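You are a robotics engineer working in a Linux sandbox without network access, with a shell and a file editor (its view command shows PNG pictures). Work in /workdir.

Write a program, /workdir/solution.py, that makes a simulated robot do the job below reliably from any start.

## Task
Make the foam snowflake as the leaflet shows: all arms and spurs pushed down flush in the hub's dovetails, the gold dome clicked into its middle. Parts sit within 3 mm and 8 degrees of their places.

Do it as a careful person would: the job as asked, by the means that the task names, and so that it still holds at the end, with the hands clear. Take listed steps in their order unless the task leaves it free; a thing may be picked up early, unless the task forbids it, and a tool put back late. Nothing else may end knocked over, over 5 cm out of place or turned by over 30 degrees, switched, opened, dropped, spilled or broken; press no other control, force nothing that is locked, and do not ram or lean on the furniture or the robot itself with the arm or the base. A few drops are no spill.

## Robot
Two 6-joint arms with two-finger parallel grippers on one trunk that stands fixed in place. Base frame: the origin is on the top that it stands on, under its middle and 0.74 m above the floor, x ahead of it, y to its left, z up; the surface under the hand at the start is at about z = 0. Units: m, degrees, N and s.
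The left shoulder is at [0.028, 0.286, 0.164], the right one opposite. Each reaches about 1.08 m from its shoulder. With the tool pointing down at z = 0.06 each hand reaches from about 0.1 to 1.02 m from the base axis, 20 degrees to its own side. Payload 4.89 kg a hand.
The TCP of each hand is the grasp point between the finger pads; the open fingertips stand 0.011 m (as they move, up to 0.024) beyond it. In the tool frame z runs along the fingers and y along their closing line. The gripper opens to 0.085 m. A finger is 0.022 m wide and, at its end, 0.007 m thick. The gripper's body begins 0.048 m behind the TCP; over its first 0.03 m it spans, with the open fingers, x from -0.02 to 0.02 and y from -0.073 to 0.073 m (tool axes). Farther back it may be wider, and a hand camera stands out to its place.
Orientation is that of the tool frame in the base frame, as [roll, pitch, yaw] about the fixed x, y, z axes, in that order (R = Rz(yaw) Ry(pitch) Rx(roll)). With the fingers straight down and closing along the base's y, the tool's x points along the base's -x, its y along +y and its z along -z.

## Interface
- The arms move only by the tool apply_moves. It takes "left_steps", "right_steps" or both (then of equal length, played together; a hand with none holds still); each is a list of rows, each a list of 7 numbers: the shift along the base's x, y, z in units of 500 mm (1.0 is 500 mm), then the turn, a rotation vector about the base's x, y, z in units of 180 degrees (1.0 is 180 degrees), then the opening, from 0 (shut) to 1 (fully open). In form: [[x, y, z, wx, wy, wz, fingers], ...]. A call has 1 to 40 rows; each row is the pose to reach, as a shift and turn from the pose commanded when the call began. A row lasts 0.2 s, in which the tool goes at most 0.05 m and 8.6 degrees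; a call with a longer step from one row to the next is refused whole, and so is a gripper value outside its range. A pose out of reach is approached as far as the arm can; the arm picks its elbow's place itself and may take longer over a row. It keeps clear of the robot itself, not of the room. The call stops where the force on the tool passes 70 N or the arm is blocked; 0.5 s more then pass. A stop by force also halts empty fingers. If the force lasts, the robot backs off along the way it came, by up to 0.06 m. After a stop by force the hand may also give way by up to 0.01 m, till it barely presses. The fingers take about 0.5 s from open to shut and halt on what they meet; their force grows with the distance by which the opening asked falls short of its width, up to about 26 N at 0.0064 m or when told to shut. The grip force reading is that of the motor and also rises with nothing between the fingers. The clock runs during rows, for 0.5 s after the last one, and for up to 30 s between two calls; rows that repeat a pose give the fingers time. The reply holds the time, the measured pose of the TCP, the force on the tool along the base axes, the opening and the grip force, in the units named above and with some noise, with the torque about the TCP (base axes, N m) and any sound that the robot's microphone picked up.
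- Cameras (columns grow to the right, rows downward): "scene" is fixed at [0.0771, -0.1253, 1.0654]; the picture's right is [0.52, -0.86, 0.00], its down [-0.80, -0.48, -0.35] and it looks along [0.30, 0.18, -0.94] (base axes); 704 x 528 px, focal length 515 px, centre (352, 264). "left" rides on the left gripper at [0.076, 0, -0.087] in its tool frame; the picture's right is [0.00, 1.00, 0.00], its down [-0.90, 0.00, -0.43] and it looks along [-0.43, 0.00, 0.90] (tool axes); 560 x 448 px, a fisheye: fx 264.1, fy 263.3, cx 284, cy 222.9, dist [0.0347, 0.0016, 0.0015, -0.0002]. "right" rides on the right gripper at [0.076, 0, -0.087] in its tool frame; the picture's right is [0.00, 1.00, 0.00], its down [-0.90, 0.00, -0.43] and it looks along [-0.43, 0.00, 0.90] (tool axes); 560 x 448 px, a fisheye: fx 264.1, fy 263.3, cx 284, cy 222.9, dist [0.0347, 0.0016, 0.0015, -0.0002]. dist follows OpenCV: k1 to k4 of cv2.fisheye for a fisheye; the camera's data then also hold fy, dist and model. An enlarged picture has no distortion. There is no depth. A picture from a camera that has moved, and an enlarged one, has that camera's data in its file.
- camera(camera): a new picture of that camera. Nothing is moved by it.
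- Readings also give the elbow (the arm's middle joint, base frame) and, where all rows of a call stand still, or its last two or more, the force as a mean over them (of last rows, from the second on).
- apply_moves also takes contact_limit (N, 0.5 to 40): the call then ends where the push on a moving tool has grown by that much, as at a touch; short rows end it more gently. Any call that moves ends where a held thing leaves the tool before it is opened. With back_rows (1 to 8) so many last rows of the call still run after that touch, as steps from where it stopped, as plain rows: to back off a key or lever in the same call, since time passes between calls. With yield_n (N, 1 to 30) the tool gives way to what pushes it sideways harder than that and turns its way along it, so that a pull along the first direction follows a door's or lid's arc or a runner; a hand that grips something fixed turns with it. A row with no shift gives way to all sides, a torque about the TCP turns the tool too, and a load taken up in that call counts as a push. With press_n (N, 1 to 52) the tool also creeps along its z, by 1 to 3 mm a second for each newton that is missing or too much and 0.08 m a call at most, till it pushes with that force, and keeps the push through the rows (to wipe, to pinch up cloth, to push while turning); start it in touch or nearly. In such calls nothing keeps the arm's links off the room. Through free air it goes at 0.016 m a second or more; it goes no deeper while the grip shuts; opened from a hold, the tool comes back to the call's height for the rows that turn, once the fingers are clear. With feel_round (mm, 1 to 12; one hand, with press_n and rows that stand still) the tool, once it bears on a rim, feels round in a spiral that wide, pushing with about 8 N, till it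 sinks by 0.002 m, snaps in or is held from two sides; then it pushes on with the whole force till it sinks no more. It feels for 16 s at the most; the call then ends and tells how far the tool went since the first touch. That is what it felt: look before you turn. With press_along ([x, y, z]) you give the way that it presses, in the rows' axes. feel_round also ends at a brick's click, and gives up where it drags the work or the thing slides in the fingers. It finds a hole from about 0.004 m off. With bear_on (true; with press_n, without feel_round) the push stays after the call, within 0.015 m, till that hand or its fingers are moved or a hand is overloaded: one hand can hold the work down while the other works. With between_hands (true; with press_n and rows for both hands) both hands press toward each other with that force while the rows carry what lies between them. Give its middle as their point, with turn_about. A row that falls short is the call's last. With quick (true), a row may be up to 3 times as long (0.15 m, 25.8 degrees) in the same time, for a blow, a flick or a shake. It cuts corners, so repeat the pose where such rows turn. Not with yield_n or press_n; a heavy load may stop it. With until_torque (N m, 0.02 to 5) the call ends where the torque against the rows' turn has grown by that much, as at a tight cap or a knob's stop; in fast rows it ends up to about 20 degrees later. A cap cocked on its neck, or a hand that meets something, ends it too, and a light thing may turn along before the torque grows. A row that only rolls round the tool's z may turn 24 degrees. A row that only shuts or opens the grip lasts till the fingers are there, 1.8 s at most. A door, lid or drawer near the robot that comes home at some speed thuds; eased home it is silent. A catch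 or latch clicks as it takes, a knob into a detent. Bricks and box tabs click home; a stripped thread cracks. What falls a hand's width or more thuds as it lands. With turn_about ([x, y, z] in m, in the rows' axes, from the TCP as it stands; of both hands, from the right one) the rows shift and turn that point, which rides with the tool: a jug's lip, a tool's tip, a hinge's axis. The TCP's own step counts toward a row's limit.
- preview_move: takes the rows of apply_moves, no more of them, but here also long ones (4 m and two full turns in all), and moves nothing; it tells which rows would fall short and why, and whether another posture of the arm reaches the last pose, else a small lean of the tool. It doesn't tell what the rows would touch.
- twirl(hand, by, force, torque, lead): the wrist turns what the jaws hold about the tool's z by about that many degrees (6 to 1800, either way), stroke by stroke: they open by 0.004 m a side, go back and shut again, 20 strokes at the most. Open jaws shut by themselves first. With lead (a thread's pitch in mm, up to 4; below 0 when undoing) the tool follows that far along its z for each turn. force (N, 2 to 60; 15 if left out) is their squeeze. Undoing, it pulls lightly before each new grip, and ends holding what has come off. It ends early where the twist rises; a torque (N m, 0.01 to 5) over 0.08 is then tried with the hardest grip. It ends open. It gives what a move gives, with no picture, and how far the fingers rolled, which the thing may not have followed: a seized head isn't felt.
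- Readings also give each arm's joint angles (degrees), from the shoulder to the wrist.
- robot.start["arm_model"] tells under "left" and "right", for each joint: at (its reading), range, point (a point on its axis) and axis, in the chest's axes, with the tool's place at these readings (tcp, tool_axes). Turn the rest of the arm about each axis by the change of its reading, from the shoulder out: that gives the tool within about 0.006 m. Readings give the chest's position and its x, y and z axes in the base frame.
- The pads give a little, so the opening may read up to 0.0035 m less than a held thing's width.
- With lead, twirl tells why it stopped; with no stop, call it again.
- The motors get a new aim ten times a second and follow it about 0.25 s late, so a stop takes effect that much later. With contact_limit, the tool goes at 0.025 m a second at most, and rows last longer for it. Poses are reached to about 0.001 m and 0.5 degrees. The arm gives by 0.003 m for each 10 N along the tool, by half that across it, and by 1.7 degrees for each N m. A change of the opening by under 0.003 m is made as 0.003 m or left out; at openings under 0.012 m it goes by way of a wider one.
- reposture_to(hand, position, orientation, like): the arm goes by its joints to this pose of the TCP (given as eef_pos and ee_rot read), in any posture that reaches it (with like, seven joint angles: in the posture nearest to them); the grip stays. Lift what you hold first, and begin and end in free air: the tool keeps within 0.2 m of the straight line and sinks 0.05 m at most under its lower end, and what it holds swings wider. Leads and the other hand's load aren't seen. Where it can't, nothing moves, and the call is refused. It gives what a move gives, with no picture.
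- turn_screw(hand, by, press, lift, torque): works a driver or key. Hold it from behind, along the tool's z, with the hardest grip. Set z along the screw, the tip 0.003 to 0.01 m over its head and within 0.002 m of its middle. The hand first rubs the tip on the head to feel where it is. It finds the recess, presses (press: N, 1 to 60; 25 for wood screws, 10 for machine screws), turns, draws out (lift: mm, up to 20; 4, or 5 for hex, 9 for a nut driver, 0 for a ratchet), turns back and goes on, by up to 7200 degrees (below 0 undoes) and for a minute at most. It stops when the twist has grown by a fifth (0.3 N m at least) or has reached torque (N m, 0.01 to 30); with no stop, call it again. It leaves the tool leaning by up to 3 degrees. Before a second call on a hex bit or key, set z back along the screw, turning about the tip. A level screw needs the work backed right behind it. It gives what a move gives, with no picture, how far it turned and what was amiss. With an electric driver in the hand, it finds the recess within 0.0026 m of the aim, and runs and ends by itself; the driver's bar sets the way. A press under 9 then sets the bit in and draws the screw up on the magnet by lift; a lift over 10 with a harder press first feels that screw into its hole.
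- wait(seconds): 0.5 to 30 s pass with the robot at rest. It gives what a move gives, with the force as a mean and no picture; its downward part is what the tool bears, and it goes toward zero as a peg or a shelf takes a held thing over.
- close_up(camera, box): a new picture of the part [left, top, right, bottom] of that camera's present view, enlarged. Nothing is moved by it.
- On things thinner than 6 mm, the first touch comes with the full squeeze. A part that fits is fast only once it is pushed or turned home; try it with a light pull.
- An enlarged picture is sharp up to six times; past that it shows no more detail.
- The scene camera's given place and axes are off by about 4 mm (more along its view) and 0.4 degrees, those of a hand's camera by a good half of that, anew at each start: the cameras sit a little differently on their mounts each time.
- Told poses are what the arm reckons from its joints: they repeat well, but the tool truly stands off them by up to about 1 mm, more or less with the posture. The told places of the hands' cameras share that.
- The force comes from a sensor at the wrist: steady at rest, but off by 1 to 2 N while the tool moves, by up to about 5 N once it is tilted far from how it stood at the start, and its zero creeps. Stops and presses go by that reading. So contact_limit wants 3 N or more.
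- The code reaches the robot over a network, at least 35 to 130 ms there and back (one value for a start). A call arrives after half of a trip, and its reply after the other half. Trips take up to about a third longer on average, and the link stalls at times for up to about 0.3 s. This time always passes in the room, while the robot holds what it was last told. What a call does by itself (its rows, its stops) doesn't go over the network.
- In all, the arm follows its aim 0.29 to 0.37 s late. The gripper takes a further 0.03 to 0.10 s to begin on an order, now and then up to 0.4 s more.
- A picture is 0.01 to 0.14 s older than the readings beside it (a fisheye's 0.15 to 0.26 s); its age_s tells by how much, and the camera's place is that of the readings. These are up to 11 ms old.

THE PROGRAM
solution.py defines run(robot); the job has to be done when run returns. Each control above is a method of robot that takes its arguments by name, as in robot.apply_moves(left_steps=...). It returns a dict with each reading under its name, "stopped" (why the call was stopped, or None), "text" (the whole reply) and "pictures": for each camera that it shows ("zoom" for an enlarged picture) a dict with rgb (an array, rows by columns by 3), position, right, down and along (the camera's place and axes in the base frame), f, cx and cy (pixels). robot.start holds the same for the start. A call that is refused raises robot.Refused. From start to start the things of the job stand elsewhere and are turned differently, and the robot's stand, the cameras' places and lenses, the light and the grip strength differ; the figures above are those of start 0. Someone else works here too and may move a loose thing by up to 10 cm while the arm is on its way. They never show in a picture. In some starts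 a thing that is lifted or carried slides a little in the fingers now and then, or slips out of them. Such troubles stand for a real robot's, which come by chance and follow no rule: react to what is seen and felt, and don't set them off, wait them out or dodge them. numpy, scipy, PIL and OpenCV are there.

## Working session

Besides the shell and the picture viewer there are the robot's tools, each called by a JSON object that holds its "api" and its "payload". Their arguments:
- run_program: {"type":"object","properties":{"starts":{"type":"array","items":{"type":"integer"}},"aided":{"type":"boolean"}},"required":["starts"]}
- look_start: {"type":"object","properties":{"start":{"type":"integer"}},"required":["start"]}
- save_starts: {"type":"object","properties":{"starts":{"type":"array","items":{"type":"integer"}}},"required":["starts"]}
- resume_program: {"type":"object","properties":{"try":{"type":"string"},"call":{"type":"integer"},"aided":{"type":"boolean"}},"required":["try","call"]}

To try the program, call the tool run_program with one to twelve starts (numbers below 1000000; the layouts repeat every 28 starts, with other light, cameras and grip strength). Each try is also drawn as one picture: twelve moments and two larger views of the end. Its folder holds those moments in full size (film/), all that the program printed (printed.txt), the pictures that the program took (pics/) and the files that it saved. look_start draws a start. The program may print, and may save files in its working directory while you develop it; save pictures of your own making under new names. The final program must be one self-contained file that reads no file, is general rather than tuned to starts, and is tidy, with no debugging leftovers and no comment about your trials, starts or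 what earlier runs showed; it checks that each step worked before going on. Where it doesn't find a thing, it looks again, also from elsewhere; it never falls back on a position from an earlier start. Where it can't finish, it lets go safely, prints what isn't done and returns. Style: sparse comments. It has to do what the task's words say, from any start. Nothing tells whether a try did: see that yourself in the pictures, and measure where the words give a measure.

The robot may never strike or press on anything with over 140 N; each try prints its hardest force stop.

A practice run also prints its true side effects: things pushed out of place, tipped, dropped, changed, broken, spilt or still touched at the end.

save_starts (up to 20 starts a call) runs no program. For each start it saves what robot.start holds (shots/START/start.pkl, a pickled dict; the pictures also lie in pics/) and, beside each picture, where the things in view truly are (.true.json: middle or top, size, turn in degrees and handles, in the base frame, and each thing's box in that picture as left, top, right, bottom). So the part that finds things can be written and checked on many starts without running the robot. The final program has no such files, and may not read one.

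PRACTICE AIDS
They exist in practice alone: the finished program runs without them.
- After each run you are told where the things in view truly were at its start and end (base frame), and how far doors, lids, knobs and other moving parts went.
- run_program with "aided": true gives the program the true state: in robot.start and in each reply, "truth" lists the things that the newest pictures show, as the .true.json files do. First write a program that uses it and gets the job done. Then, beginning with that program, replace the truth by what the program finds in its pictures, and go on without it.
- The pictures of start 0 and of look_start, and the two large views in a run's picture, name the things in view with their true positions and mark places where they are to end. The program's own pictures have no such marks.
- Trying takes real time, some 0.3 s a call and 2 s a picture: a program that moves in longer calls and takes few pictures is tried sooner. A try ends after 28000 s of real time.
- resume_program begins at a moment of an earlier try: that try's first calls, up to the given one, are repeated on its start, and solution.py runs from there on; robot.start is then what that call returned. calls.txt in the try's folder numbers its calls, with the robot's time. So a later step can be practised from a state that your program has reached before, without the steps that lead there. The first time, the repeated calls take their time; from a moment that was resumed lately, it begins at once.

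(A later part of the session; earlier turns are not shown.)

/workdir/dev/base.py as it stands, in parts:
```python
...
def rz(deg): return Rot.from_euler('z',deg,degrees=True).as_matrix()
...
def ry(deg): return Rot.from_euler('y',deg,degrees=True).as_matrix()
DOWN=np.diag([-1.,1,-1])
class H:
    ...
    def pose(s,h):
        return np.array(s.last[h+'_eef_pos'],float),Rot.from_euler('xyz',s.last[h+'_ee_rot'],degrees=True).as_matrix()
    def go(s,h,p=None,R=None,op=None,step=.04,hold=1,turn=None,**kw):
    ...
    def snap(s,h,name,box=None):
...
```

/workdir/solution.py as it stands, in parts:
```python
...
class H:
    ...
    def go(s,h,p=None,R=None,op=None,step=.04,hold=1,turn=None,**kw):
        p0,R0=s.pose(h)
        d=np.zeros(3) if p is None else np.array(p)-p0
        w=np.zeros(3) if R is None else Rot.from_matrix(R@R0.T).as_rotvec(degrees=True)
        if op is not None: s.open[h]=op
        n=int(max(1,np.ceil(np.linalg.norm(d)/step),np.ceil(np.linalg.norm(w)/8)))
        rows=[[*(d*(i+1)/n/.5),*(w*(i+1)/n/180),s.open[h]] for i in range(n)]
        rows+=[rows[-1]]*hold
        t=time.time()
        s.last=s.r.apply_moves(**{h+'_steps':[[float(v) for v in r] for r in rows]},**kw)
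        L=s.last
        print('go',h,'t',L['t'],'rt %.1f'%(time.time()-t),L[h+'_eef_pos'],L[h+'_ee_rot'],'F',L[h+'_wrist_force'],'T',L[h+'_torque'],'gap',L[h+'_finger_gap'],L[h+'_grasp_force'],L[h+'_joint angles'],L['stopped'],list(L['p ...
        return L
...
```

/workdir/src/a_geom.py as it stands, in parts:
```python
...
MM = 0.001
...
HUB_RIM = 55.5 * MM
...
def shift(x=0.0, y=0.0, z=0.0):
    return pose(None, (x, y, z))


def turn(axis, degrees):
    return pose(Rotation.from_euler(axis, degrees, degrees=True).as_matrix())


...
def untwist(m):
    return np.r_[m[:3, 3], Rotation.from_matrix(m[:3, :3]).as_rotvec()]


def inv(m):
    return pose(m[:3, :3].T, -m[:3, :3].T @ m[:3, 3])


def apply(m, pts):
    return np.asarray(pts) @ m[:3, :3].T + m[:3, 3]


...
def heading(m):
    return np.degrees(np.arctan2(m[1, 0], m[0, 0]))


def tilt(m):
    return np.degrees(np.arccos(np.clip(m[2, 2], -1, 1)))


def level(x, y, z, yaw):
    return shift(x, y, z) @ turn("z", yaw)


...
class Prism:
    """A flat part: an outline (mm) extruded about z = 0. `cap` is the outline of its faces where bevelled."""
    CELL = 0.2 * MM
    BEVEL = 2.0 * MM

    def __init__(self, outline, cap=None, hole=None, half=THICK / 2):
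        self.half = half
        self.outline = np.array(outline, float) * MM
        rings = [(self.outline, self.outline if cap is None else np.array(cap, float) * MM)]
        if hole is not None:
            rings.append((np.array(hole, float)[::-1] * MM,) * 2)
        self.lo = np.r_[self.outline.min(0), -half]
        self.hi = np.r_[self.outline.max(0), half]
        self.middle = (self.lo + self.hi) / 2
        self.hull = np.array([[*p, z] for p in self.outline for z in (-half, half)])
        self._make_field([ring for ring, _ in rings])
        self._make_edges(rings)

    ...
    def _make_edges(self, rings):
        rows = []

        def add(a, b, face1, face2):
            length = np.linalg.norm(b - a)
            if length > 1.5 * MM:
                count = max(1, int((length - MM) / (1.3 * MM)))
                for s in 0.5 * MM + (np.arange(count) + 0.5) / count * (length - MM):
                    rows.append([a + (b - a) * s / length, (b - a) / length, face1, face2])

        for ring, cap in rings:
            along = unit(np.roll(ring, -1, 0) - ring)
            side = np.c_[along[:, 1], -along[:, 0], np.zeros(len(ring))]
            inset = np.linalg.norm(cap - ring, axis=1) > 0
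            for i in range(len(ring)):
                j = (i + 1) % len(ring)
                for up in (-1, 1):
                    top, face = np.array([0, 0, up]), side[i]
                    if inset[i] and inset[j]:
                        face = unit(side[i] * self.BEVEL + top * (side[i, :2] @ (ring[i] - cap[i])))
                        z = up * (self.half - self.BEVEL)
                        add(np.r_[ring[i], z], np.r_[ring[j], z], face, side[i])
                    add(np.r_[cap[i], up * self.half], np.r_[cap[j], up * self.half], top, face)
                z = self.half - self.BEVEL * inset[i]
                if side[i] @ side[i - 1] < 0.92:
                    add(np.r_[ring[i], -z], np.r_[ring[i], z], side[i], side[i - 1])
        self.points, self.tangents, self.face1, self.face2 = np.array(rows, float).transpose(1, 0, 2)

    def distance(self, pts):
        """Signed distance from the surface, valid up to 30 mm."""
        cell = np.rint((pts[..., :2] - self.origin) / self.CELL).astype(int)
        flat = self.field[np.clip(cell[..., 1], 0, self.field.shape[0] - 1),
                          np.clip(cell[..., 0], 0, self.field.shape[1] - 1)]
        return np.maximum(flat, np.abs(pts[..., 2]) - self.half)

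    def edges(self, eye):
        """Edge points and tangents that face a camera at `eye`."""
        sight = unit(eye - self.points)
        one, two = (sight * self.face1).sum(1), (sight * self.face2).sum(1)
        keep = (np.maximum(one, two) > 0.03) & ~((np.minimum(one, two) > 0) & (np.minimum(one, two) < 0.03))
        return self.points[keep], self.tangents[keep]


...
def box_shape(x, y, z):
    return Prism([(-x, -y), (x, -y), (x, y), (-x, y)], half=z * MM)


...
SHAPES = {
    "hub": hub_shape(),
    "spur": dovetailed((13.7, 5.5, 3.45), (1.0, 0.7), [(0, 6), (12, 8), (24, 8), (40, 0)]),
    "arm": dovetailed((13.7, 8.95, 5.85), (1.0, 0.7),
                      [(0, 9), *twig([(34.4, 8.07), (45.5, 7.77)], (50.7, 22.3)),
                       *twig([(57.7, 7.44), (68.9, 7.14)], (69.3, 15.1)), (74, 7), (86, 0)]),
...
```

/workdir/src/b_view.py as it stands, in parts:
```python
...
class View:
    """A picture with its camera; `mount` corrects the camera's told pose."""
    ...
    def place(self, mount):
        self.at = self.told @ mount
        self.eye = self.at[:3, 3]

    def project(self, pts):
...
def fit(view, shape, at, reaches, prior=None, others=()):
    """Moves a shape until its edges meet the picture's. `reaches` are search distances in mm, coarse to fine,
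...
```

View /tmp/a.png

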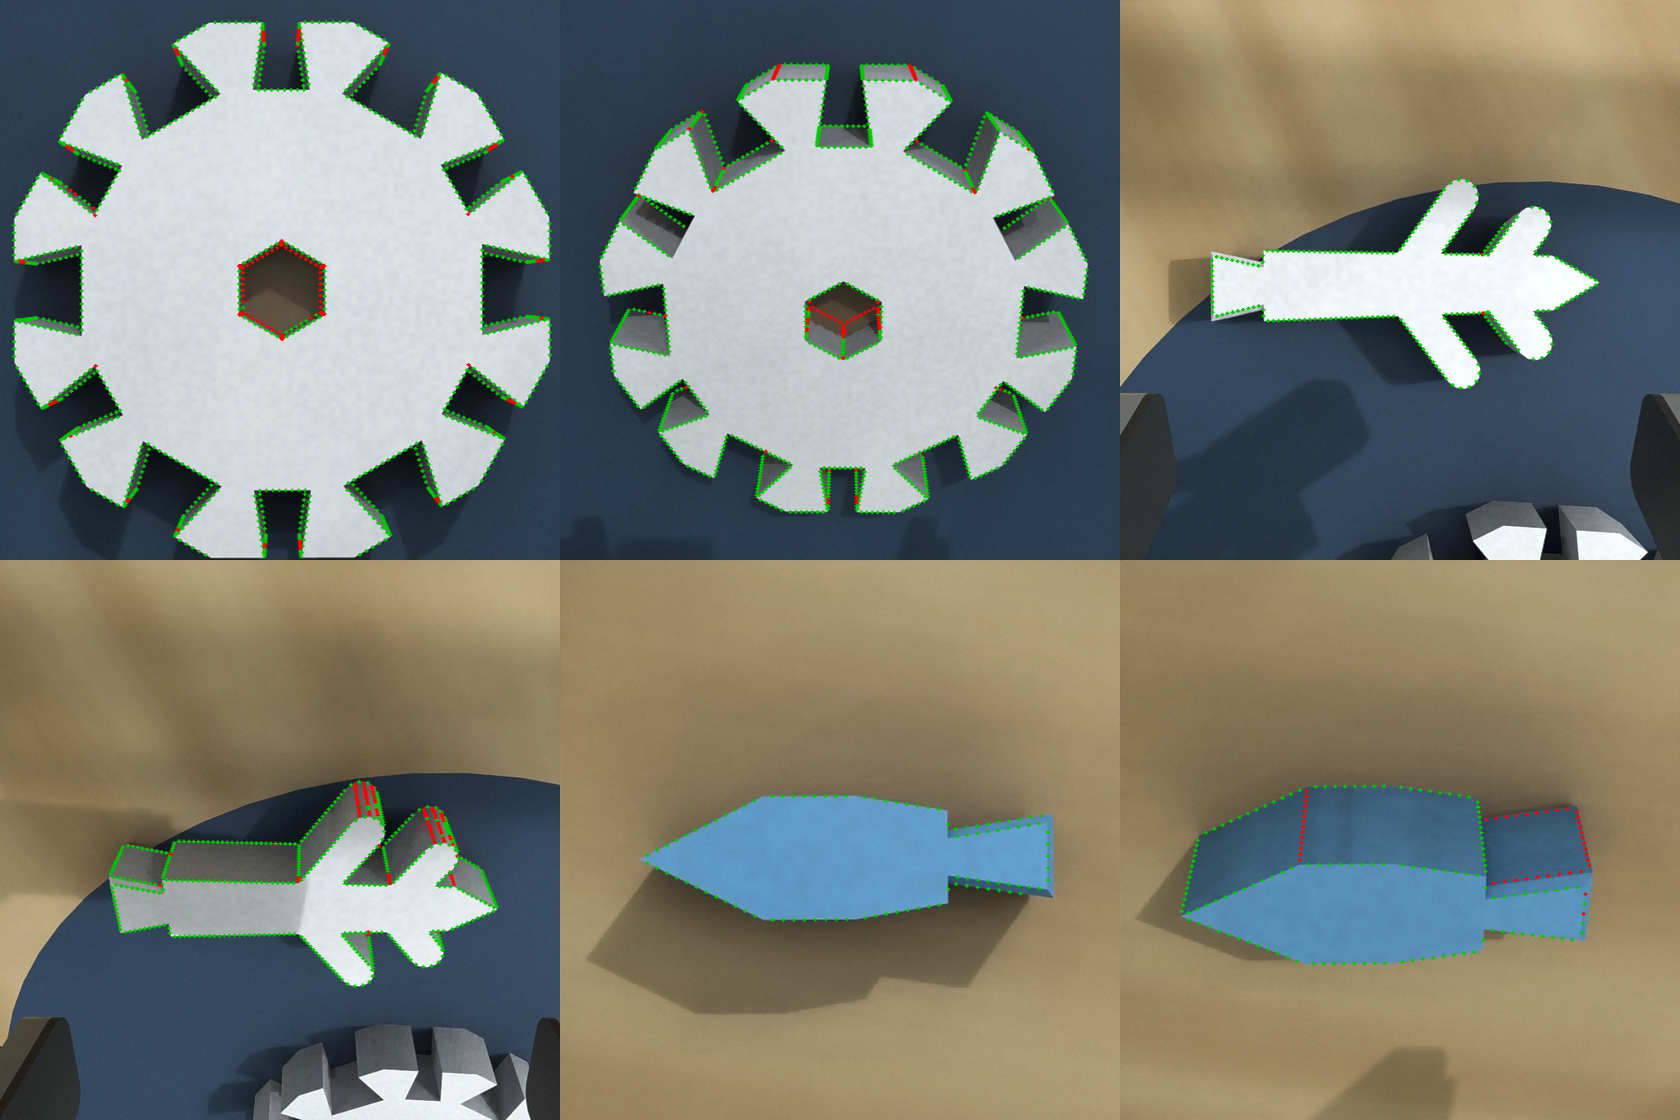

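```bash
cd /workdir; cat dev/base.py - > solution.py <<'EOF'
def run(robot):
    h=H(robot)
    h.go('left',[.45,.42,.2]); h.go('right',[.45,-.42,.2])
    def pv(hand,P,yaw,tilt=np.eye(3)):
        p0,R0=h.pose(hand)
        w=Rot.from_matrix(tilt@rz(yaw)).as_rotvec(degrees=True)
        rows=[[*((np.array([P[0],P[1],z])-p0)/.5),*(w/180),.4] for z in (.11,.035)]
        r=robot.preview_move(**{hand+'_steps':[[float(v) for v in r] for r in rows]})
        return r
    r=pv('left',[.3,.42],0); print({k:v for k,v in r.items() if k!='truth'})
    t=time.time()
    for x in (.32,.29,.26,.23,.20):
        for yaw in (0,90,-90,150):
            r=pv('left',[x,.42],yaw); print('L',x,yaw,r.get('short'))
    for tl in (15,30):
      for x in (.26,.23,.20):
        for yaw in (0,90,-90):
            r=pv('left',[x,.42],yaw,ry(tl)); print('Lt',tl,x,yaw,r.get('short'))
    h.go('left',[.25,.75,.35],rz(60)@DOWN)
    h.go('right',[.35,0,.2],rz(60)@DOWN)
    for P in ([.19,.40],[.213,.431],[.186,.34],[.123,.167],[.13,0],[.29,.46],[.17,.256]):
        for yaw in (0,90,-90,150):
            r=pv('right',P,yaw); print('R',P,yaw,r.get('short'))
    print(time.time()-t)
    h.snap('scene','sc')
    print('.'*1500)
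EOF
```

```text
(no output)
```

{"api": "run_program", "payload": {"starts": [1]}}

```text
start 1: the program ran to its end; ended at 16 s after 72 calls; force stops 0; side effects: none; picture: runs/005_start1/film.png
truly, at the start (base frame, m): snowflake arm middle [0.256, 0.307, 0.022], turned 9.0 degrees; snowflake spur middle [0.459, 0.194, 0.022], turned 164.0 degrees; snowflake arm middle [0.242, 0.061, 0.022], turned 70.0 degrees; snowflake spur middle [0.289, 0.167, 0.022], turned 11.0 degrees; snowflake arm middle [0.367, 0.381, 0.022], turned 85.0 degrees; snowflake spur middle [0.221, 0.165, 0.022], turned -31.0 degrees; snowflake arm middle [0.446, -0.202, 0.022], turned 152.0 degrees; snowflake spur middle [0.17, -0.14, 0.01], turned -173.0 degrees; snowflake arm middle [0.213, 0.431, 0.02], turned 90.0 degrees; snowflake spur middle [0.295, 0.465, 0.022], turned 173.0 degrees; snowflake arm middle [0.496, -0.299, 0.022], turned -177.0 degrees; snowflake spur middle [0.251, -0.095, 0.022], turned -134.0 degrees; centre dome middle [0.511, -0.12, 0.029], turned -90.0 degrees; snowflake leaflet middle [0.636, 0.08, 0.145], turned -90.0 degrees; snowflake kit board middle [0.479, 0.08, 0.012], turned -90.0 degrees; snowflake hub middle [0.377, 0.08, 0.022], turned -90.0 degrees
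truly, at the end (base frame, m): snowflake arm middle [0.256, 0.307, 0.022], turned 9.0 degrees; snowflake spur middle [0.459, 0.194, 0.022], turned 164.0 degrees; snowflake arm middle [0.242, 0.061, 0.022], turned 70.0 degrees; snowflake spur middle [0.289, 0.167, 0.022], turned 11.0 degrees; snowflake arm middle [0.367, 0.381, 0.022], turned 85.0 degrees; snowflake spur middle [0.221, 0.165, 0.022], turned -31.0 degrees; snowflake arm middle [0.446, -0.202, 0.022], turned 152.0 degrees; snowflake spur middle [0.17, -0.14, 0.01], turned -173.0 degrees; snowflake arm middle [0.213, 0.431, 0.02], turned 90.0 degrees; snowflake spur middle [0.295, 0.465, 0.022], turned 173.0 degrees; snowflake arm middle [0.496, -0.299, 0.022], turned -177.0 degrees; snowflake spur middle [0.251, -0.095, 0.022], turned -134.0 degrees; centre dome middle [0.511, -0.12, 0.029], turned -90.0 degrees; snowflake hub middle [0.377, 0.08, 0.022], turned -90.0 degrees; snowflake kit board middle [0.479, 0.08, 0.012], turned -90.0 degrees; snowflake leaflet middle [0.636, 0.08, 0.145], turned -90.0 degrees
2, -0.4, -0.1] T [0.07, -0.04, 0.0] gap 0.0851 0.1 [40.2, 3.7, 0.0, 108.2, 112.1, 90.0, -19.8] None []
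R [0.19, 0.4] 0 None
R [0.19, 0.4] 90 None
R [0.19, 0.4] -90 None
R [0.19, 0.4] 150 None
R [0.213, 0.431] 0 None
R [0.213, 0.431] 90 None
R [0.213, 0.431] -90 None
R [0.213, 0.431] 150 None
R [0.186, 0.34] 0 None
R [0.186, 0.34] 90 None
R [0.186, 0.34] -90 None
R [0.186, 0.34] 150 None
R [0.123, 0.167] 0 None
R [0.123, 0.167] 90 None
R [0.123, 0.167] -90 None
R [0.123, 0.167] 150 None
R [0.13, 0] 0 None
R [0.13, 0] 90 None
R [0.13, 0] -90 None
R [0.13, 0] 150 None
R [0.29, 0.46] 0 None
R [0.29, 0.46] 90 None
R [0.29, 0.46] -90 None
R [0.29, 0.46] 150 None
R [0.17, 0.256] 0 None
R [0.17, 0.256] 90 None
R [0.17, 0.256] -90 None
R [0.17, 0.256] 150 None
20.965317249298096
snap sc rt 0.7 (528, 704, 3) {'position': array([ 0.0538, -0.1619,  1.097 ]), 'along': array([ 0.2939,  0.2777, -0.9146]), 'f': 585.7, 'cx': 352.0, 'cy': 264.0, 'age_s': 0.034} ['stopped', 'text', 'taken', 'pictures']
............................................................................................................................................................................................................................................................................................................................................................................................................................................................................................................................................................................................................................................................................................................................................................................................................................................................................................................................................................................................................................................................................................................................................................................................................................................................................................................................................................................................................................................................................................................................................................
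```

```bash
cd /workdir; d=$(ls -d runs/* | tail -1); sed -e 's/(1 is at the shoulder)//; s/degrees/deg/g; s/reaches the last pose/reaches/; s/ from here//' $d/printed.txt | cut -c1-330 | grep -v '^\.\.\.\|^go\|^snap'
```

```text
{'stopped': None, 'text': 'every row is in reach', 'every row is in reach': '', 'pictures': {}}
L 0.32 0 None
L 0.32 90 None
L 0.32 -90 None
L 0.32 150 None
L 0.29 0 None
L 0.29 90 None
L 0.29 -90 None
L 0.29 150 None
L 0.26 0 None
L 0.26 90 None
L 0.26 -90 None
L 0.26 150 None
L 0.23 0 None
L 0.23 90 None
L 0.23 -90 None
L 0.23 150 None
L 0.2 0 None
L 0.2 90 None
L 0.2 -90 None
L 0.2 150 None
Lt 15 0.26 0 None
Lt 15 0.26 90 None
Lt 15 0.26 -90 None
Lt 15 0.23 0 None
Lt 15 0.23 90 None
Lt 15 0.23 -90 None
Lt 15 0.2 0 None
Lt 15 0.2 90 None
Lt 15 0.2 -90 None
Lt 30 0.26 0 None
Lt 30 0.26 90 None
Lt 30 0.26 -90 None
Lt 30 0.23 0 None
Lt 30 0.23 90 None
Lt 30 0.23 -90 None
Lt 30 0.2 0 None
Lt 30 0.2 90 None
Lt 30 0.2 -90 None
R [0.19, 0.4] 0 None
R [0.19, 0.4] 90 None
R [0.19, 0.4] -90 None
R [0.19, 0.4] 150 None
R [0.213, 0.431] 0 None
R [0.213, 0.431] 90 None
R [0.213, 0.431] -90 None
R [0.213, 0.431] 150 None
R [0.186, 0.34] 0 None
R [0.186, 0.34] 90 None
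R [0.186, 0.34] -90 None
R [0.186, 0.34] 150 None
R [0.123, 0.167] 0 None
R [0.123, 0.167] 90 None
R [0.123, 0.167] -90 None
R [0.123, 0.167] 150 None
R [0.13, 0] 0 None
R [0.13, 0] 90 None
R [0.13, 0] -90 None
R [0.13, 0] 150 None
R [0.29, 0.46] 0 None
R [0.29, 0.46] 90 None
R [0.29, 0.46] -90 None
R [0.29, 0.46] 150 None
R [0.17, 0.256] 0 None
R [0.17, 0.256] 90 None
R [0.17, 0.256] -90 None
R [0.17, 0.256] 150 None
20.965317249298096
```

```bash
cd /workdir; sed -i "s/r.get('short')/r['text'],file=LOG/; s/    print('.'\*1500)//; s/^def run(robot):/LOG=open('log.txt','w',buffering=1)\ndef run(robot):/; s/print('go'/(lambda *a:0)('go'/" solution.py
```

```text
(no output)
```

{"api": "run_program", "payload": {"starts": [1]}}

```text
start 1: the program ran to its end; ended at 16 s after 72 calls; force stops 0; side effects: none; picture: runs/006_start1/film.png
truly, at the start (base frame, m): snowflake arm middle [0.256, 0.307, 0.022], turned 9.0 degrees; snowflake spur middle [0.459, 0.194, 0.022], turned 164.0 degrees; snowflake arm middle [0.242, 0.061, 0.022], turned 70.0 degrees; snowflake spur middle [0.289, 0.167, 0.022], turned 11.0 degrees; snowflake arm middle [0.367, 0.381, 0.022], turned 85.0 degrees; snowflake spur middle [0.221, 0.165, 0.022], turned -31.0 degrees; snowflake arm middle [0.446, -0.202, 0.022], turned 152.0 degrees; snowflake spur middle [0.17, -0.14, 0.01], turned -173.0 degrees; snowflake arm middle [0.213, 0.431, 0.02], turned 90.0 degrees; snowflake spur middle [0.295, 0.465, 0.022], turned 173.0 degrees; snowflake arm middle [0.496, -0.299, 0.022], turned -177.0 degrees; snowflake spur middle [0.251, -0.095, 0.022], turned -134.0 degrees; centre dome middle [0.511, -0.12, 0.029], turned -90.0 degrees; snowflake leaflet middle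 [0.636, 0.08, 0.145], turned -90.0 degrees; snowflake kit board middle [0.479, 0.08, 0.012], turned -90.0 degrees; snowflake hub middle [0.377, 0.08, 0.022], turned -90.0 degrees
truly, at the end (base frame, m): snowflake arm middle [0.256, 0.307, 0.022], turned 9.0 degrees; snowflake spur middle [0.459, 0.194, 0.022], turned 164.0 degrees; snowflake arm middle [0.242, 0.061, 0.022], turned 70.0 degrees; snowflake spur middle [0.289, 0.167, 0.022], turned 11.0 degrees; snowflake arm middle [0.367, 0.381, 0.022], turned 85.0 degrees; snowflake spur middle [0.221, 0.165, 0.022], turned -31.0 degrees; snowflake arm middle [0.446, -0.202, 0.022], turned 152.0 degrees; snowflake spur middle [0.17, -0.14, 0.01], turned -173.0 degrees; snowflake arm middle [0.213, 0.431, 0.02], turned 90.0 degrees; snowflake spur middle [0.295, 0.465, 0.022], turned 173.0 degrees; snowflake arm middle [0.496, -0.299, 0.022], turned -177.0 degrees; snowflake spur middle [0.251, -0.095, 0.022], turned -134.0 degrees; centre dome middle [0.511, -0.12, 0.029], turned -90.0 degrees; snowflake hub middle [0.377, 0.08, 0.022], turned -90.0 degrees; snowflake kit board middle [0.479, 0.08, 0.012], turned -90.0 degrees; snowflake leaflet middle [0.636, 0.08, 0.145], turned -90.0 degrees
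{'stopped': None, 'text': 'every row is in reach', 'every row is in reach': '', 'pictures': {}}
19.26641845703125
snap sc rt 0.7 (528, 704, 3) {'position': array([ 0.0538, -0.1619,  1.097 ]), 'along': array([ 0.2939,  0.2777, -0.9146]), 'f': 585.7, 'cx': 352.0, 'cy': 264.0, 'age_s': 0.034} ['stopped', 'text', 'taken', 'pictures']
```

```bash
cd /workdir; d=$(ls -d runs/* | tail -1); sed -e 's/(1 is at the shoulder)//; s/degrees/deg/g; s/reaches the last pose/reaches/; s/ from here//; s/every row is in reach/ok/;s/would fall short//; s/no clear posture reaches/NOPOST/' $d/log.txt | cut -c1-210 | awk '/ ok$/{printf "%s; ",$0; next}{print}'
```

```text
L 0.32 0 ok; L 0.32 90 ok; L 0.32 -90 ok; L 0.32 150 ok; L 0.29 0 left hand : row 2 (row 2: the arm would meet the robot's body; short by 0.013 m and 0.0 deg; NOPOST; it does with the tool turned by [-15.0, 0.0, 0.0] deg about the base axes)
L 0.29 90 left hand : row 2 (row 2: the arm would meet the robot's body; short by 0.014 m and 0.0 deg; NOPOST; it does with the tool turned by [-15.0, 0.0, 0.0] deg about the base axes)
L 0.29 -90 left hand : row 2 (row 2: the arm would meet the robot's body; short by 0.014 m and 0.0 deg; NOPOST; it does with the tool turned by [0.0, 15.0, 0.0] deg about the base axes)
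L 0.29 150 left hand : row 2 (row 2: the arm would meet the robot's body; short by 0.014 m and 0.0 deg; NOPOST; it does with the tool turned by [13.0, -8.0, 0.0] deg about the base axes)
L 0.26 0 left hand : row 2 (row 2: the arm would meet the robot's body; short by 0.035 m and 0.0 deg; NOPOST; it does with the tool turned by [-11.0, 11.0, 0.0] deg about the base axes)
L 0.26 90 left hand : row 2 (row 2: the arm would meet the robot's body; short by 0.035 m and 0.0 deg; NOPOST; it does with the tool turned by [-11.0, 11.0, 0.0] deg about the base axes)
L 0.26 -90 left hand : row 2 (row 2: the arm would meet the robot's body; short by 0.035 m and 0.0 deg; NOPOST; it does with the tool turned by [0.0, 15.0, 0.0] deg about the base axes)
L 0.26 150 left hand : row 1, 2 (row 1: the arm would meet the robot's body; short by 0.014 m and 10.0 deg; NOPOST; it does with the tool turned by [13.0, -8.0, 0.0] deg about the base axes)
L 0.23 0 left hand : row 1, 2 (row 1: the arm would meet the robot's body; short by 0.034 m and 0.0 deg; NOPOST; it does with the tool turned by [0.0, 15.0, 0.0] deg about the base axes)
L 0.23 90 left hand : row 1, 2 (row 1: the arm would meet the robot's body; short by 0.035 m and 13.0 deg; NOPOST; it does with the tool turned by [0.0, 15.0, 0.0] deg about the base axes)
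L 0.23 -90 left hand : row 1, 2 (row 1: the arm would meet the robot's body; short by 0.041 m and 16.0 deg; NOPOST; it does with the tool turned by [0.0, 15.0, 0.0] deg about the base axes)
L 0.23 150 left hand : row 1, 2 (row 1: the arm would meet the robot's body; short by 0.046 m and 29.0 deg; NOPOST; it does with the tool turned by [-4.0, 14.0, 0.0] deg about the base axes)
L 0.2 0 left hand : row 1, 2 (row 1: the arm would meet the robot's body; short by 0.066 m and 0.0 deg; NOPOST; it does with the tool turned by [0.0, 30.0, 0.0] deg about the base axes)
L 0.2 90 left hand : row 1, 2 (row 1: the arm would meet the robot's body; short by 0.066 m and 22.0 deg; NOPOST)
L 0.2 -90 left hand : row 1, 2 (row 1: the arm would meet the robot's body; short by 0.076 m and 26.0 deg; NOPOST)
L 0.2 150 left hand : row 1, 2 (row 1: the arm would meet the robot's body; short by 0.073 m and 41.0 deg; NOPOST; it does with the tool turned by [-8.0, 29.0, 0.0] deg about the base axes)
Lt 15 0.26 0 ok; Lt 15 0.26 90 ok; Lt 15 0.26 -90 ok; Lt 15 0.23 0 ok; Lt 15 0.23 90 ok; Lt 15 0.23 -90 ok; Lt 15 0.2 0 left hand : row 1, 2 (row 1: the arm would meet the robot's body; short by 0.029 m and 2.0 deg; NOPOST; it does with the tool turned by [-10.0, 11.0, 3.0] deg about the base axes)
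Lt 15 0.2 90 left hand : row 1, 2 (row 1: the arm would meet the robot's body; short by 0.019 m and 7.0 deg; NOPOST)
Lt 15 0.2 -90 left hand : row 1, 2 (row 1: the arm would meet the robot's body; short by 0.021 m and 7.0 deg; NOPOST)
Lt 30 0.26 0 ok; Lt 30 0.26 90 ok; Lt 30 0.26 -90 ok; Lt 30 0.23 0 ok; Lt 30 0.23 90 ok; Lt 30 0.23 -90 ok; Lt 30 0.2 0 ok; Lt 30 0.2 90 left hand : row 2 (row 2: the arm would meet the robot's body; short by 0.028 m and 0.0 deg; NOPOST; it does with the tool turned by [0.0, 30.0, 0.0] deg about the base axes)
Lt 30 0.2 -90 left hand : row 2 (row 2: the arm would meet the robot's body; short by 0.028 m and 0.0 deg; NOPOST; it does with the tool turned by [0.0, 30.0, 0.0] deg about the base axes)
R [0.19, 0.4] 0 right hand : row 1, 2 (row 1: the arm would meet the other arm; short by 0.168 m and 0.0 deg; NOPOST)
R [0.19, 0.4] 90 right hand : row 1, 2 (row 1: the arm would meet the other arm; short by 0.162 m and 34.0 deg; NOPOST)
R [0.19, 0.4] -90 right hand : row 1, 2 (row 1: the arm would meet the other arm; short by 0.184 m and 38.0 deg; NOPOST)
R [0.19, 0.4] 150 right hand : row 1, 2 (row 1: the arm would meet the other arm; short by 0.157 m and 53.0 deg; NOPOST)
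R [0.213, 0.431] 0 right hand : row 1, 2 (row 1: the arm would meet the other arm; short by 0.194 m and 0.0 deg; NOPOST)
R [0.213, 0.431] 90 right hand : row 1, 2 (row 1: the arm would meet the other arm; short by 0.182 m and 36.0 deg; NOPOST)
R [0.213, 0.431] -90 right hand : row 1, 2 (row 1: the arm would meet the other arm; short by 0.202 m and 40.0 deg; NOPOST)
R [0.213, 0.431] 150 right hand : row 1, 2 (row 1: the arm would meet the other arm; short by 0.18 m and 59.0 deg; NOPOST)
R [0.186, 0.34] 0 right hand : row 1, 2 (row 1: the arm would meet the other arm; short by 0.111 m and 0.0 deg; NOPOST)
R [0.186, 0.34] 90 right hand : row 1, 2 (row 1: the arm would meet the other arm; short by 0.11 m and 26.0 deg; NOPOST)
R [0.186, 0.34] -90 right hand : row 1, 2 (row 1: the arm would meet the other arm; short by 0.126 m and 30.0 deg; NOPOST)
R [0.186, 0.34] 150 right hand : row 1, 2 (row 1: the arm would meet the other arm; short by 0.118 m and 46.0 deg; NOPOST)
R [0.123, 0.167] 0 ok; R [0.123, 0.167] 90 ok; R [0.123, 0.167] -90 ok; R [0.123, 0.167] 150 ok; R [0.13, 0] 0 ok; R [0.13, 0] 90 ok; R [0.13, 0] -90 ok; R [0.13, 0] 150 ok; R [0.29, 0.46] 0 right hand : row 1, 2 (row 1: the arm would meet the other arm; short by 0.19 m and 0.0 deg; NOPOST)
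R [0.29, 0.46] 90 right hand : row 1, 2 (row 1: the arm would meet the other arm; short by 0.162 m and 31.0 deg; NOPOST)
R [0.29, 0.46] -90 right hand : row 1, 2 (row 1: the arm would meet the other arm; short by 0.173 m and 33.0 deg; NOPOST)
R [0.29, 0.46] 150 right hand : row 1, 2 (row 1: the arm would meet the other arm; short by 0.164 m and 52.0 deg; NOPOST)
R [0.17, 0.256] 0 right hand : row 1, 2 (row 1: the arm would meet the other arm; short by 0.029 m and 0.0 deg; another posture of the arm reaches)
R [0.17, 0.256] 90 right hand : row 1, 2 (row 1: the arm would meet the other arm; short by 0.028 m and 8.0 deg; another posture of the arm reaches)
R [0.17, 0.256] -90 right hand : row 1, 2 (row 1: the arm would meet the other arm; short by 0.038 m and 10.0 deg; another posture of the arm reaches)
R [0.17, 0.256] 150 right hand : row 1, 2 (row 1: the arm would meet the other arm; short by 0.039 m and 18.0 deg; another posture of the arm reaches)
```

```bash
cd /workdir; python3 - <<'EOF'
s=open('src/a_geom.py').read()
s=s.replace("""        self.half = half
""","""        self.half = half
        self.slope = 0.0 if cap is None else MM / self.BEVEL
""")
s=s.replace("""                if side[i] @ side[i - 1] < 0.92:
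                    add(np.r_[ring[i], -z], np.r_[ring[i], z], side[i], side[i - 1])
""","""                add(np.r_[ring[i], -z], np.r_[ring[i], z], side[i], side[i - 1])
""")
s=s.replace("""        return np.maximum(flat, np.abs(pts[..., 2]) - self.half)
""","""        over = np.abs(pts[..., 2]) - self.half
        return np.maximum(flat + self.slope * (pts[..., 0] < 0) * np.clip(over + self.BEVEL, 0, self.BEVEL), over)
""")
s=s.replace("""        keep = (np.maximum(one, two) > 0.03) & ~((np.minimum(one, two) > 0) & (np.minimum(one, two) < 0.03))
""","""        low, sharp = np.minimum(one, two), (self.face1 * self.face2).sum(1) < 0.6
        keep = (np.maximum(one, two) > 0.03) & ((low < 0) | (sharp & (low > 0.03)))
""")
s=s.replace("BEVEL = 2.0 * MM","BEVEL = 2.5 * MM")
open('src/a_geom.py','w').write(s)
EOF
cat > dev/exp.py <<'EOF'

import pickle,time
np.set_printoptions(precision=2,suppress=True,linewidth=160)
LOG=open('log.txt','w',buffering=1)
def log(*a): print(*a,file=LOG)
def pp(m): return f"{m[:3,3]*1000} rpy {Rotation.from_matrix(m[:3,:3]).as_euler('xyz',degrees=True)}"
FLIP=turn('y',180)
def tip(g): return (11+np.sqrt(57.15**2-(g/MM/2-5.5)**2)-43.56)*MM
class X:
    def __init__(s,robot,side):
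        s.r,s.s=robot,side; s.g=.085; s.read(robot.start); s.n=0
    def read(s,r):
        s.last=r
        if s.s+'_eef_pos' in r:
            s.at=pose(Rotation.from_euler('xyz',r[s.s+'_ee_rot'],degrees=True).as_matrix(),r[s.s+'_eef_pos'])
            s.gap=r[s.s+'_finger_gap']; s.F=np.array(r.get(s.s+'_mean force',r[s.s+'_wrist_force']))
    def go(s,to=None,g=None,step=.04,hold=1,w=None,q=False,**kw):
        if to is None: to=s.at
        if g is not None: s.g=g
        d=to[:3,3]-s.at[:3,3]
        if w is None: w=Rotation.from_matrix(to[:3,:3]@s.at[:3,:3].T).as_rotvec(degrees=True)
        n=int(max(1,np.ceil(np.linalg.norm(d)/step),np.ceil(np.linalg.norm(w)/8)))
        rows=[[*(d*(i+1)/n/.5),*(np.array(w)*(i+1)/n/180),s.g/.085] for i in range(n)]
        rows+=[rows[-1]]*hold
        r=s.r.apply_moves(**{s.s+'_steps':[[float(v) for v in r] for r in rows]},**kw); s.read(r)
        extra=[l for l in r['text'].split('\n') if not l.startswith(('t:',s.s,'chest'))]
        if not q: log('go',s.at[:3,3]*1000,'err',untwist(inv(to)@s.at)*[1e3,1e3,1e3,57.3,57.3,57.3],'F',s.F,'T',r[s.s+'_torque'],'gap',s.gap,r[s.s+'_grasp_force'],r['stopped'] or '',*extra)
    def snap(s,name,pts=None,m=4):
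        p=s.r.camera(camera=s.s)['pictures'][s.s] if pts is None or not hasattr(s,'fish') else None
        if p is not None: s.fish=dict(p); s.c=inv(s.at)@View(p).told
        if pts is not None:
            v=View(s.fish); v.told=s.at@s.c; v.place(np.eye(4)); u=v.project(pts)
            box=[*np.maximum(u.min(0)-m,0),*np.minimum(u.max(0)+m,[560,448])]
            p=s.r.close_up(camera=s.s,box=[int(b) for b in box])['pictures']['zoom']
        p=dict(p); p['tool']=s.at; p['gap']=s.gap
        pickle.dump(p,open(name+'.pkl','wb')); cv2.imwrite(name+'.png',p['rgb'][:,:,::-1])
        fing=[(box_shape(11,3.6,19),s.at@shift(0,k*(s.gap/2+3.5*MM),tip(s.gap)-19*MM)) for k in(-1,1)]+[(box_shape(14,14,15),s.at@shift(0,k*(s.gap/2+14*MM),tip(s.gap)-50*MM)) for k in(-1,1)]
        return View(p,None,fing)
EOF
cat src/a_geom.py src/b_view.py dev/exp.py - > solution.py <<'EOF'
def run(robot):
    l,h=X(robot,'left'),X(robot,'right')
    l.go(shift(.45,.42,.33)@FLIP,q=1); h.go(shift(.35,-.28,.2)@FLIP,q=1)
    hub=level(.377,-.02,.022,0); placed=[]
    for nm,k,at,ang,w in [('s','spur',level(.317,-.282,.022,-80)@shift(-.013),0,16),('a','arm',level(.358,-.142,.022,154)@shift(-.036),90,18)]:
        S=SHAPES[k]
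        G=shift(.014,0,-.007+tip(w*MM))@FLIP
        if nm=='a': h.go(shift(.35,-.2,.12)@turn('z',60)@FLIP,q=1)
        h.go(shift(z=.06)@at@G,g=.04,hold=3)
        v=h.snap(nm+'pre',apply(at,S.hull)); at,sc=fit(v,S,at,[5,3,1.5,.7,.3]); log('pre',pp(at),sc)
        at=level(*at[:2,3],.022,heading(at))
        h.go(at@G,g=.03,step=.015); h.go(g=0,hold=4); inh=inv(h.at)@at
        h.go(shift(z=.07)@h.at)
        v=h.snap(nm+'lift',apply(h.at@inh,S.hull)); m,sc=fit(v,S,h.at@inh,[4,2,1,.5,.3]); log('lift',pp(inv(at)@at@inv(inh)@inv(h.at)@m),sc); inh=inv(h.at)@m
        slot=hub@turn('z',ang)@shift(HUB_RIM+.4*MM)
        h.go(shift(z=.07)@slot@inv(inh),q=1)
        for i,(out,up) in enumerate([(.018,.025),(0,.024),(0,.022)]):
            h.go(hub@turn('z',ang)@shift(HUB_RIM+.4*MM+out,0,up)@inv(inh),hold=3)
            v=h.snap(f'{nm}hov{i}',np.r_[apply(h.at@inh,S.hull[S.hull[:,0]<.045]),apply(hub@turn('z',ang),[[0,-.04,.01],[0,.04,.01]])])
            m,sc=fit(v,S,h.at@inh,[2,1,.5,.3]); hub,s2=fit(v,SHAPES['hub'],hub,[4,2,1,.5,.3],others=[(S,m)]+placed)
            inh=inv(h.at)@m
            log('inh',pp(inh),'%.2f'%sc,'hub',pp(hub),'%.2f'%s2); log('  rel',pp(inv(hub@turn('z',ang)@shift(HUB_RIM))@m))
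        h.go(hub@turn('z',ang)@shift(HUB_RIM+.4*MM,0,.021)@inv(inh),hold=3)
        z0=h.at[2,3]
        for i in range(16):
            to=h.at.copy(); to[2,3]-=.002
            h.go(to,hold=2)
            if h.F[2]>30: break
        v=h.snap(f'{nm}in',np.r_[apply(h.at@inh,S.hull[S.hull[:,0]<.045]),apply(hub@turn('z',ang),[[0,-.04,.01],[0,.04,.01]])])
        h.go(g=.028,hold=3); h.go(shift(z=.05)@h.at,hold=3)
        at=hub@turn('z',ang)@shift(HUB_RIM)
        v=h.snap(f'{nm}out',np.r_[apply(at,S.hull),apply(hub@turn('z',ang),[[0,-.04,.01],[0,.04,.01]])])
        m,sc=fit(v,S,at,[2,1,.5,.3],others=[(SHAPES['hub'],hub)]); hub,s2=fit(v,SHAPES['hub'],hub,[2,1,.5,.3],others=[(S,m)]+placed)
        log('  out',pp(inv(hub@turn('z',ang)@shift(HUB_RIM))@m),sc,s2); placed.append((S,at))
    h.go(shift(.4,-.25,.15)@FLIP,g=.07,q=1); h.go(shift(.539,-.331,.12)@FLIP,q=1); h.go(shift(.539,-.331,.019+tip(.044))@FLIP,step=.015); h.go(g=0,hold=4)
    h.go(shift(.52,-.331,.2)@FLIP); h.snap('d0',apply(h.at,box_shape(25,25,25).hull+[0,0,.01]))
    h.go(shift(.38,-.12,.25)@FLIP)
    l.go(shift(.38,.25,.33)@FLIP,q=1); l.go(shift(.38,.1,.23)@turn('x',-55)@turn('z',-90)@FLIP,hold=3)
    l.snap('d1'); l.snap('d2',apply(h.at,box_shape(25,25,25).hull+[0,0,.01]))
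    h.go(shift(.38,-.12,.25)@turn('x',35)@FLIP,hold=3); l.snap('d3',apply(h.at,box_shape(25,25,25).hull+[0,0,.01]))
    h.go(shift(.38,-.12,.25)@turn('x',75)@FLIP,hold=3); l.snap('d4',apply(h.at,box_shape(25,25,25).hull+[0,0,.01]))
    h.go(shift(.38,-.12,.2)@FLIP,hold=3); l.snap('d5',apply(h.at,box_shape(100,20,110).hull+[0,0,-.08]))
    h.go(shift(.38,-.12,.2)@turn('z',-90)@FLIP,hold=3); l.snap('d6',apply(h.at,box_shape(20,100,110).hull+[0,0,-.08]))
EOF
```

```text
(no output)
```

{"api": "run_program", "payload": {"starts": [9]}}

```text
start 9: the program ran to its end; ended at 129 s after 91 calls; force stops 0; side effects: flake dome is still touched; picture: runs/007_start9/film.png
truly, at the start (base frame, m): snowflake arm middle [0.29, 0.361, 0.022], turned 97.0 degrees; snowflake spur middle [0.339, 0.149, 0.022], turned 68.0 degrees; snowflake arm middle [0.219, -0.107, 0.022], turned -80.0 degrees; snowflake spur middle [0.174, 0.081, 0.01], turned 117.0 degrees; snowflake arm middle [0.17, 0.256, 0.01], turned 65.0 degrees; snowflake spur middle [0.236, 0.013, 0.022], turned -98.0 degrees; snowflake arm middle [0.358, -0.142, 0.022], turned 154.0 degrees; snowflake spur middle [0.317, -0.282, 0.022], turned -80.0 degrees; snowflake arm middle [0.479, 0.323, 0.022], turned 170.0 degrees; snowflake spur middle [0.506, 0.082, 0.022], turned -119.0 degrees; snowflake arm middle [0.443, -0.316, 0.022], turned -31.0 degrees; snowflake spur middle [0.201, -0.297, 0.008], turned 94.0 degrees; centre dome middle [0.539, -0.331, 0.028], turned -99.0 degrees; snowflake leaflet middle [0.636, -0.02, 0.145], turned -90.0 degrees; snowflake kit board middle [0.479, -0.02, 0.012], turned -90.0 degrees; snowflake hub middle [0.377, -0.02, 0.022], turned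 -90.0 degrees
truly, at the end (base frame, m): snowflake arm middle [0.29, 0.361, 0.022], turned 97.0 degrees; snowflake spur middle [0.339, 0.149, 0.022], turned 68.0 degrees; snowflake arm middle [0.219, -0.107, 0.022], turned -80.0 degrees; snowflake spur middle [0.174, 0.081, 0.01], turned 117.0 degrees; snowflake arm middle [0.17, 0.256, 0.01], turned 65.0 degrees; snowflake spur middle [0.236, 0.013, 0.022], turned -98.0 degrees; snowflake arm middle [0.38, 0.068, 0.034], turned 85.0 degrees; snowflake spur middle [0.446, -0.016, 0.035], turned -13.0 degrees; snowflake arm middle [0.479, 0.323, 0.022], turned 170.0 degrees; snowflake spur middle [0.506, 0.082, 0.022], turned -119.0 degrees; snowflake arm middle [0.443, -0.316, 0.022], turned -31.0 degrees; snowflake spur middle [0.201, -0.297, 0.008], turned 94.0 degrees; centre dome middle [0.38, -0.119, 0.186], turned 170.0 degrees; snowflake hub middle [0.377, -0.02, 0.022], turned -89.0 degrees; snowflake kit board middle [0.479, -0.02, 0.012], turned -90.0 degrees; snowflake leaflet middle [0.636, -0.02, 0.145], turned -90.0 degrees
```

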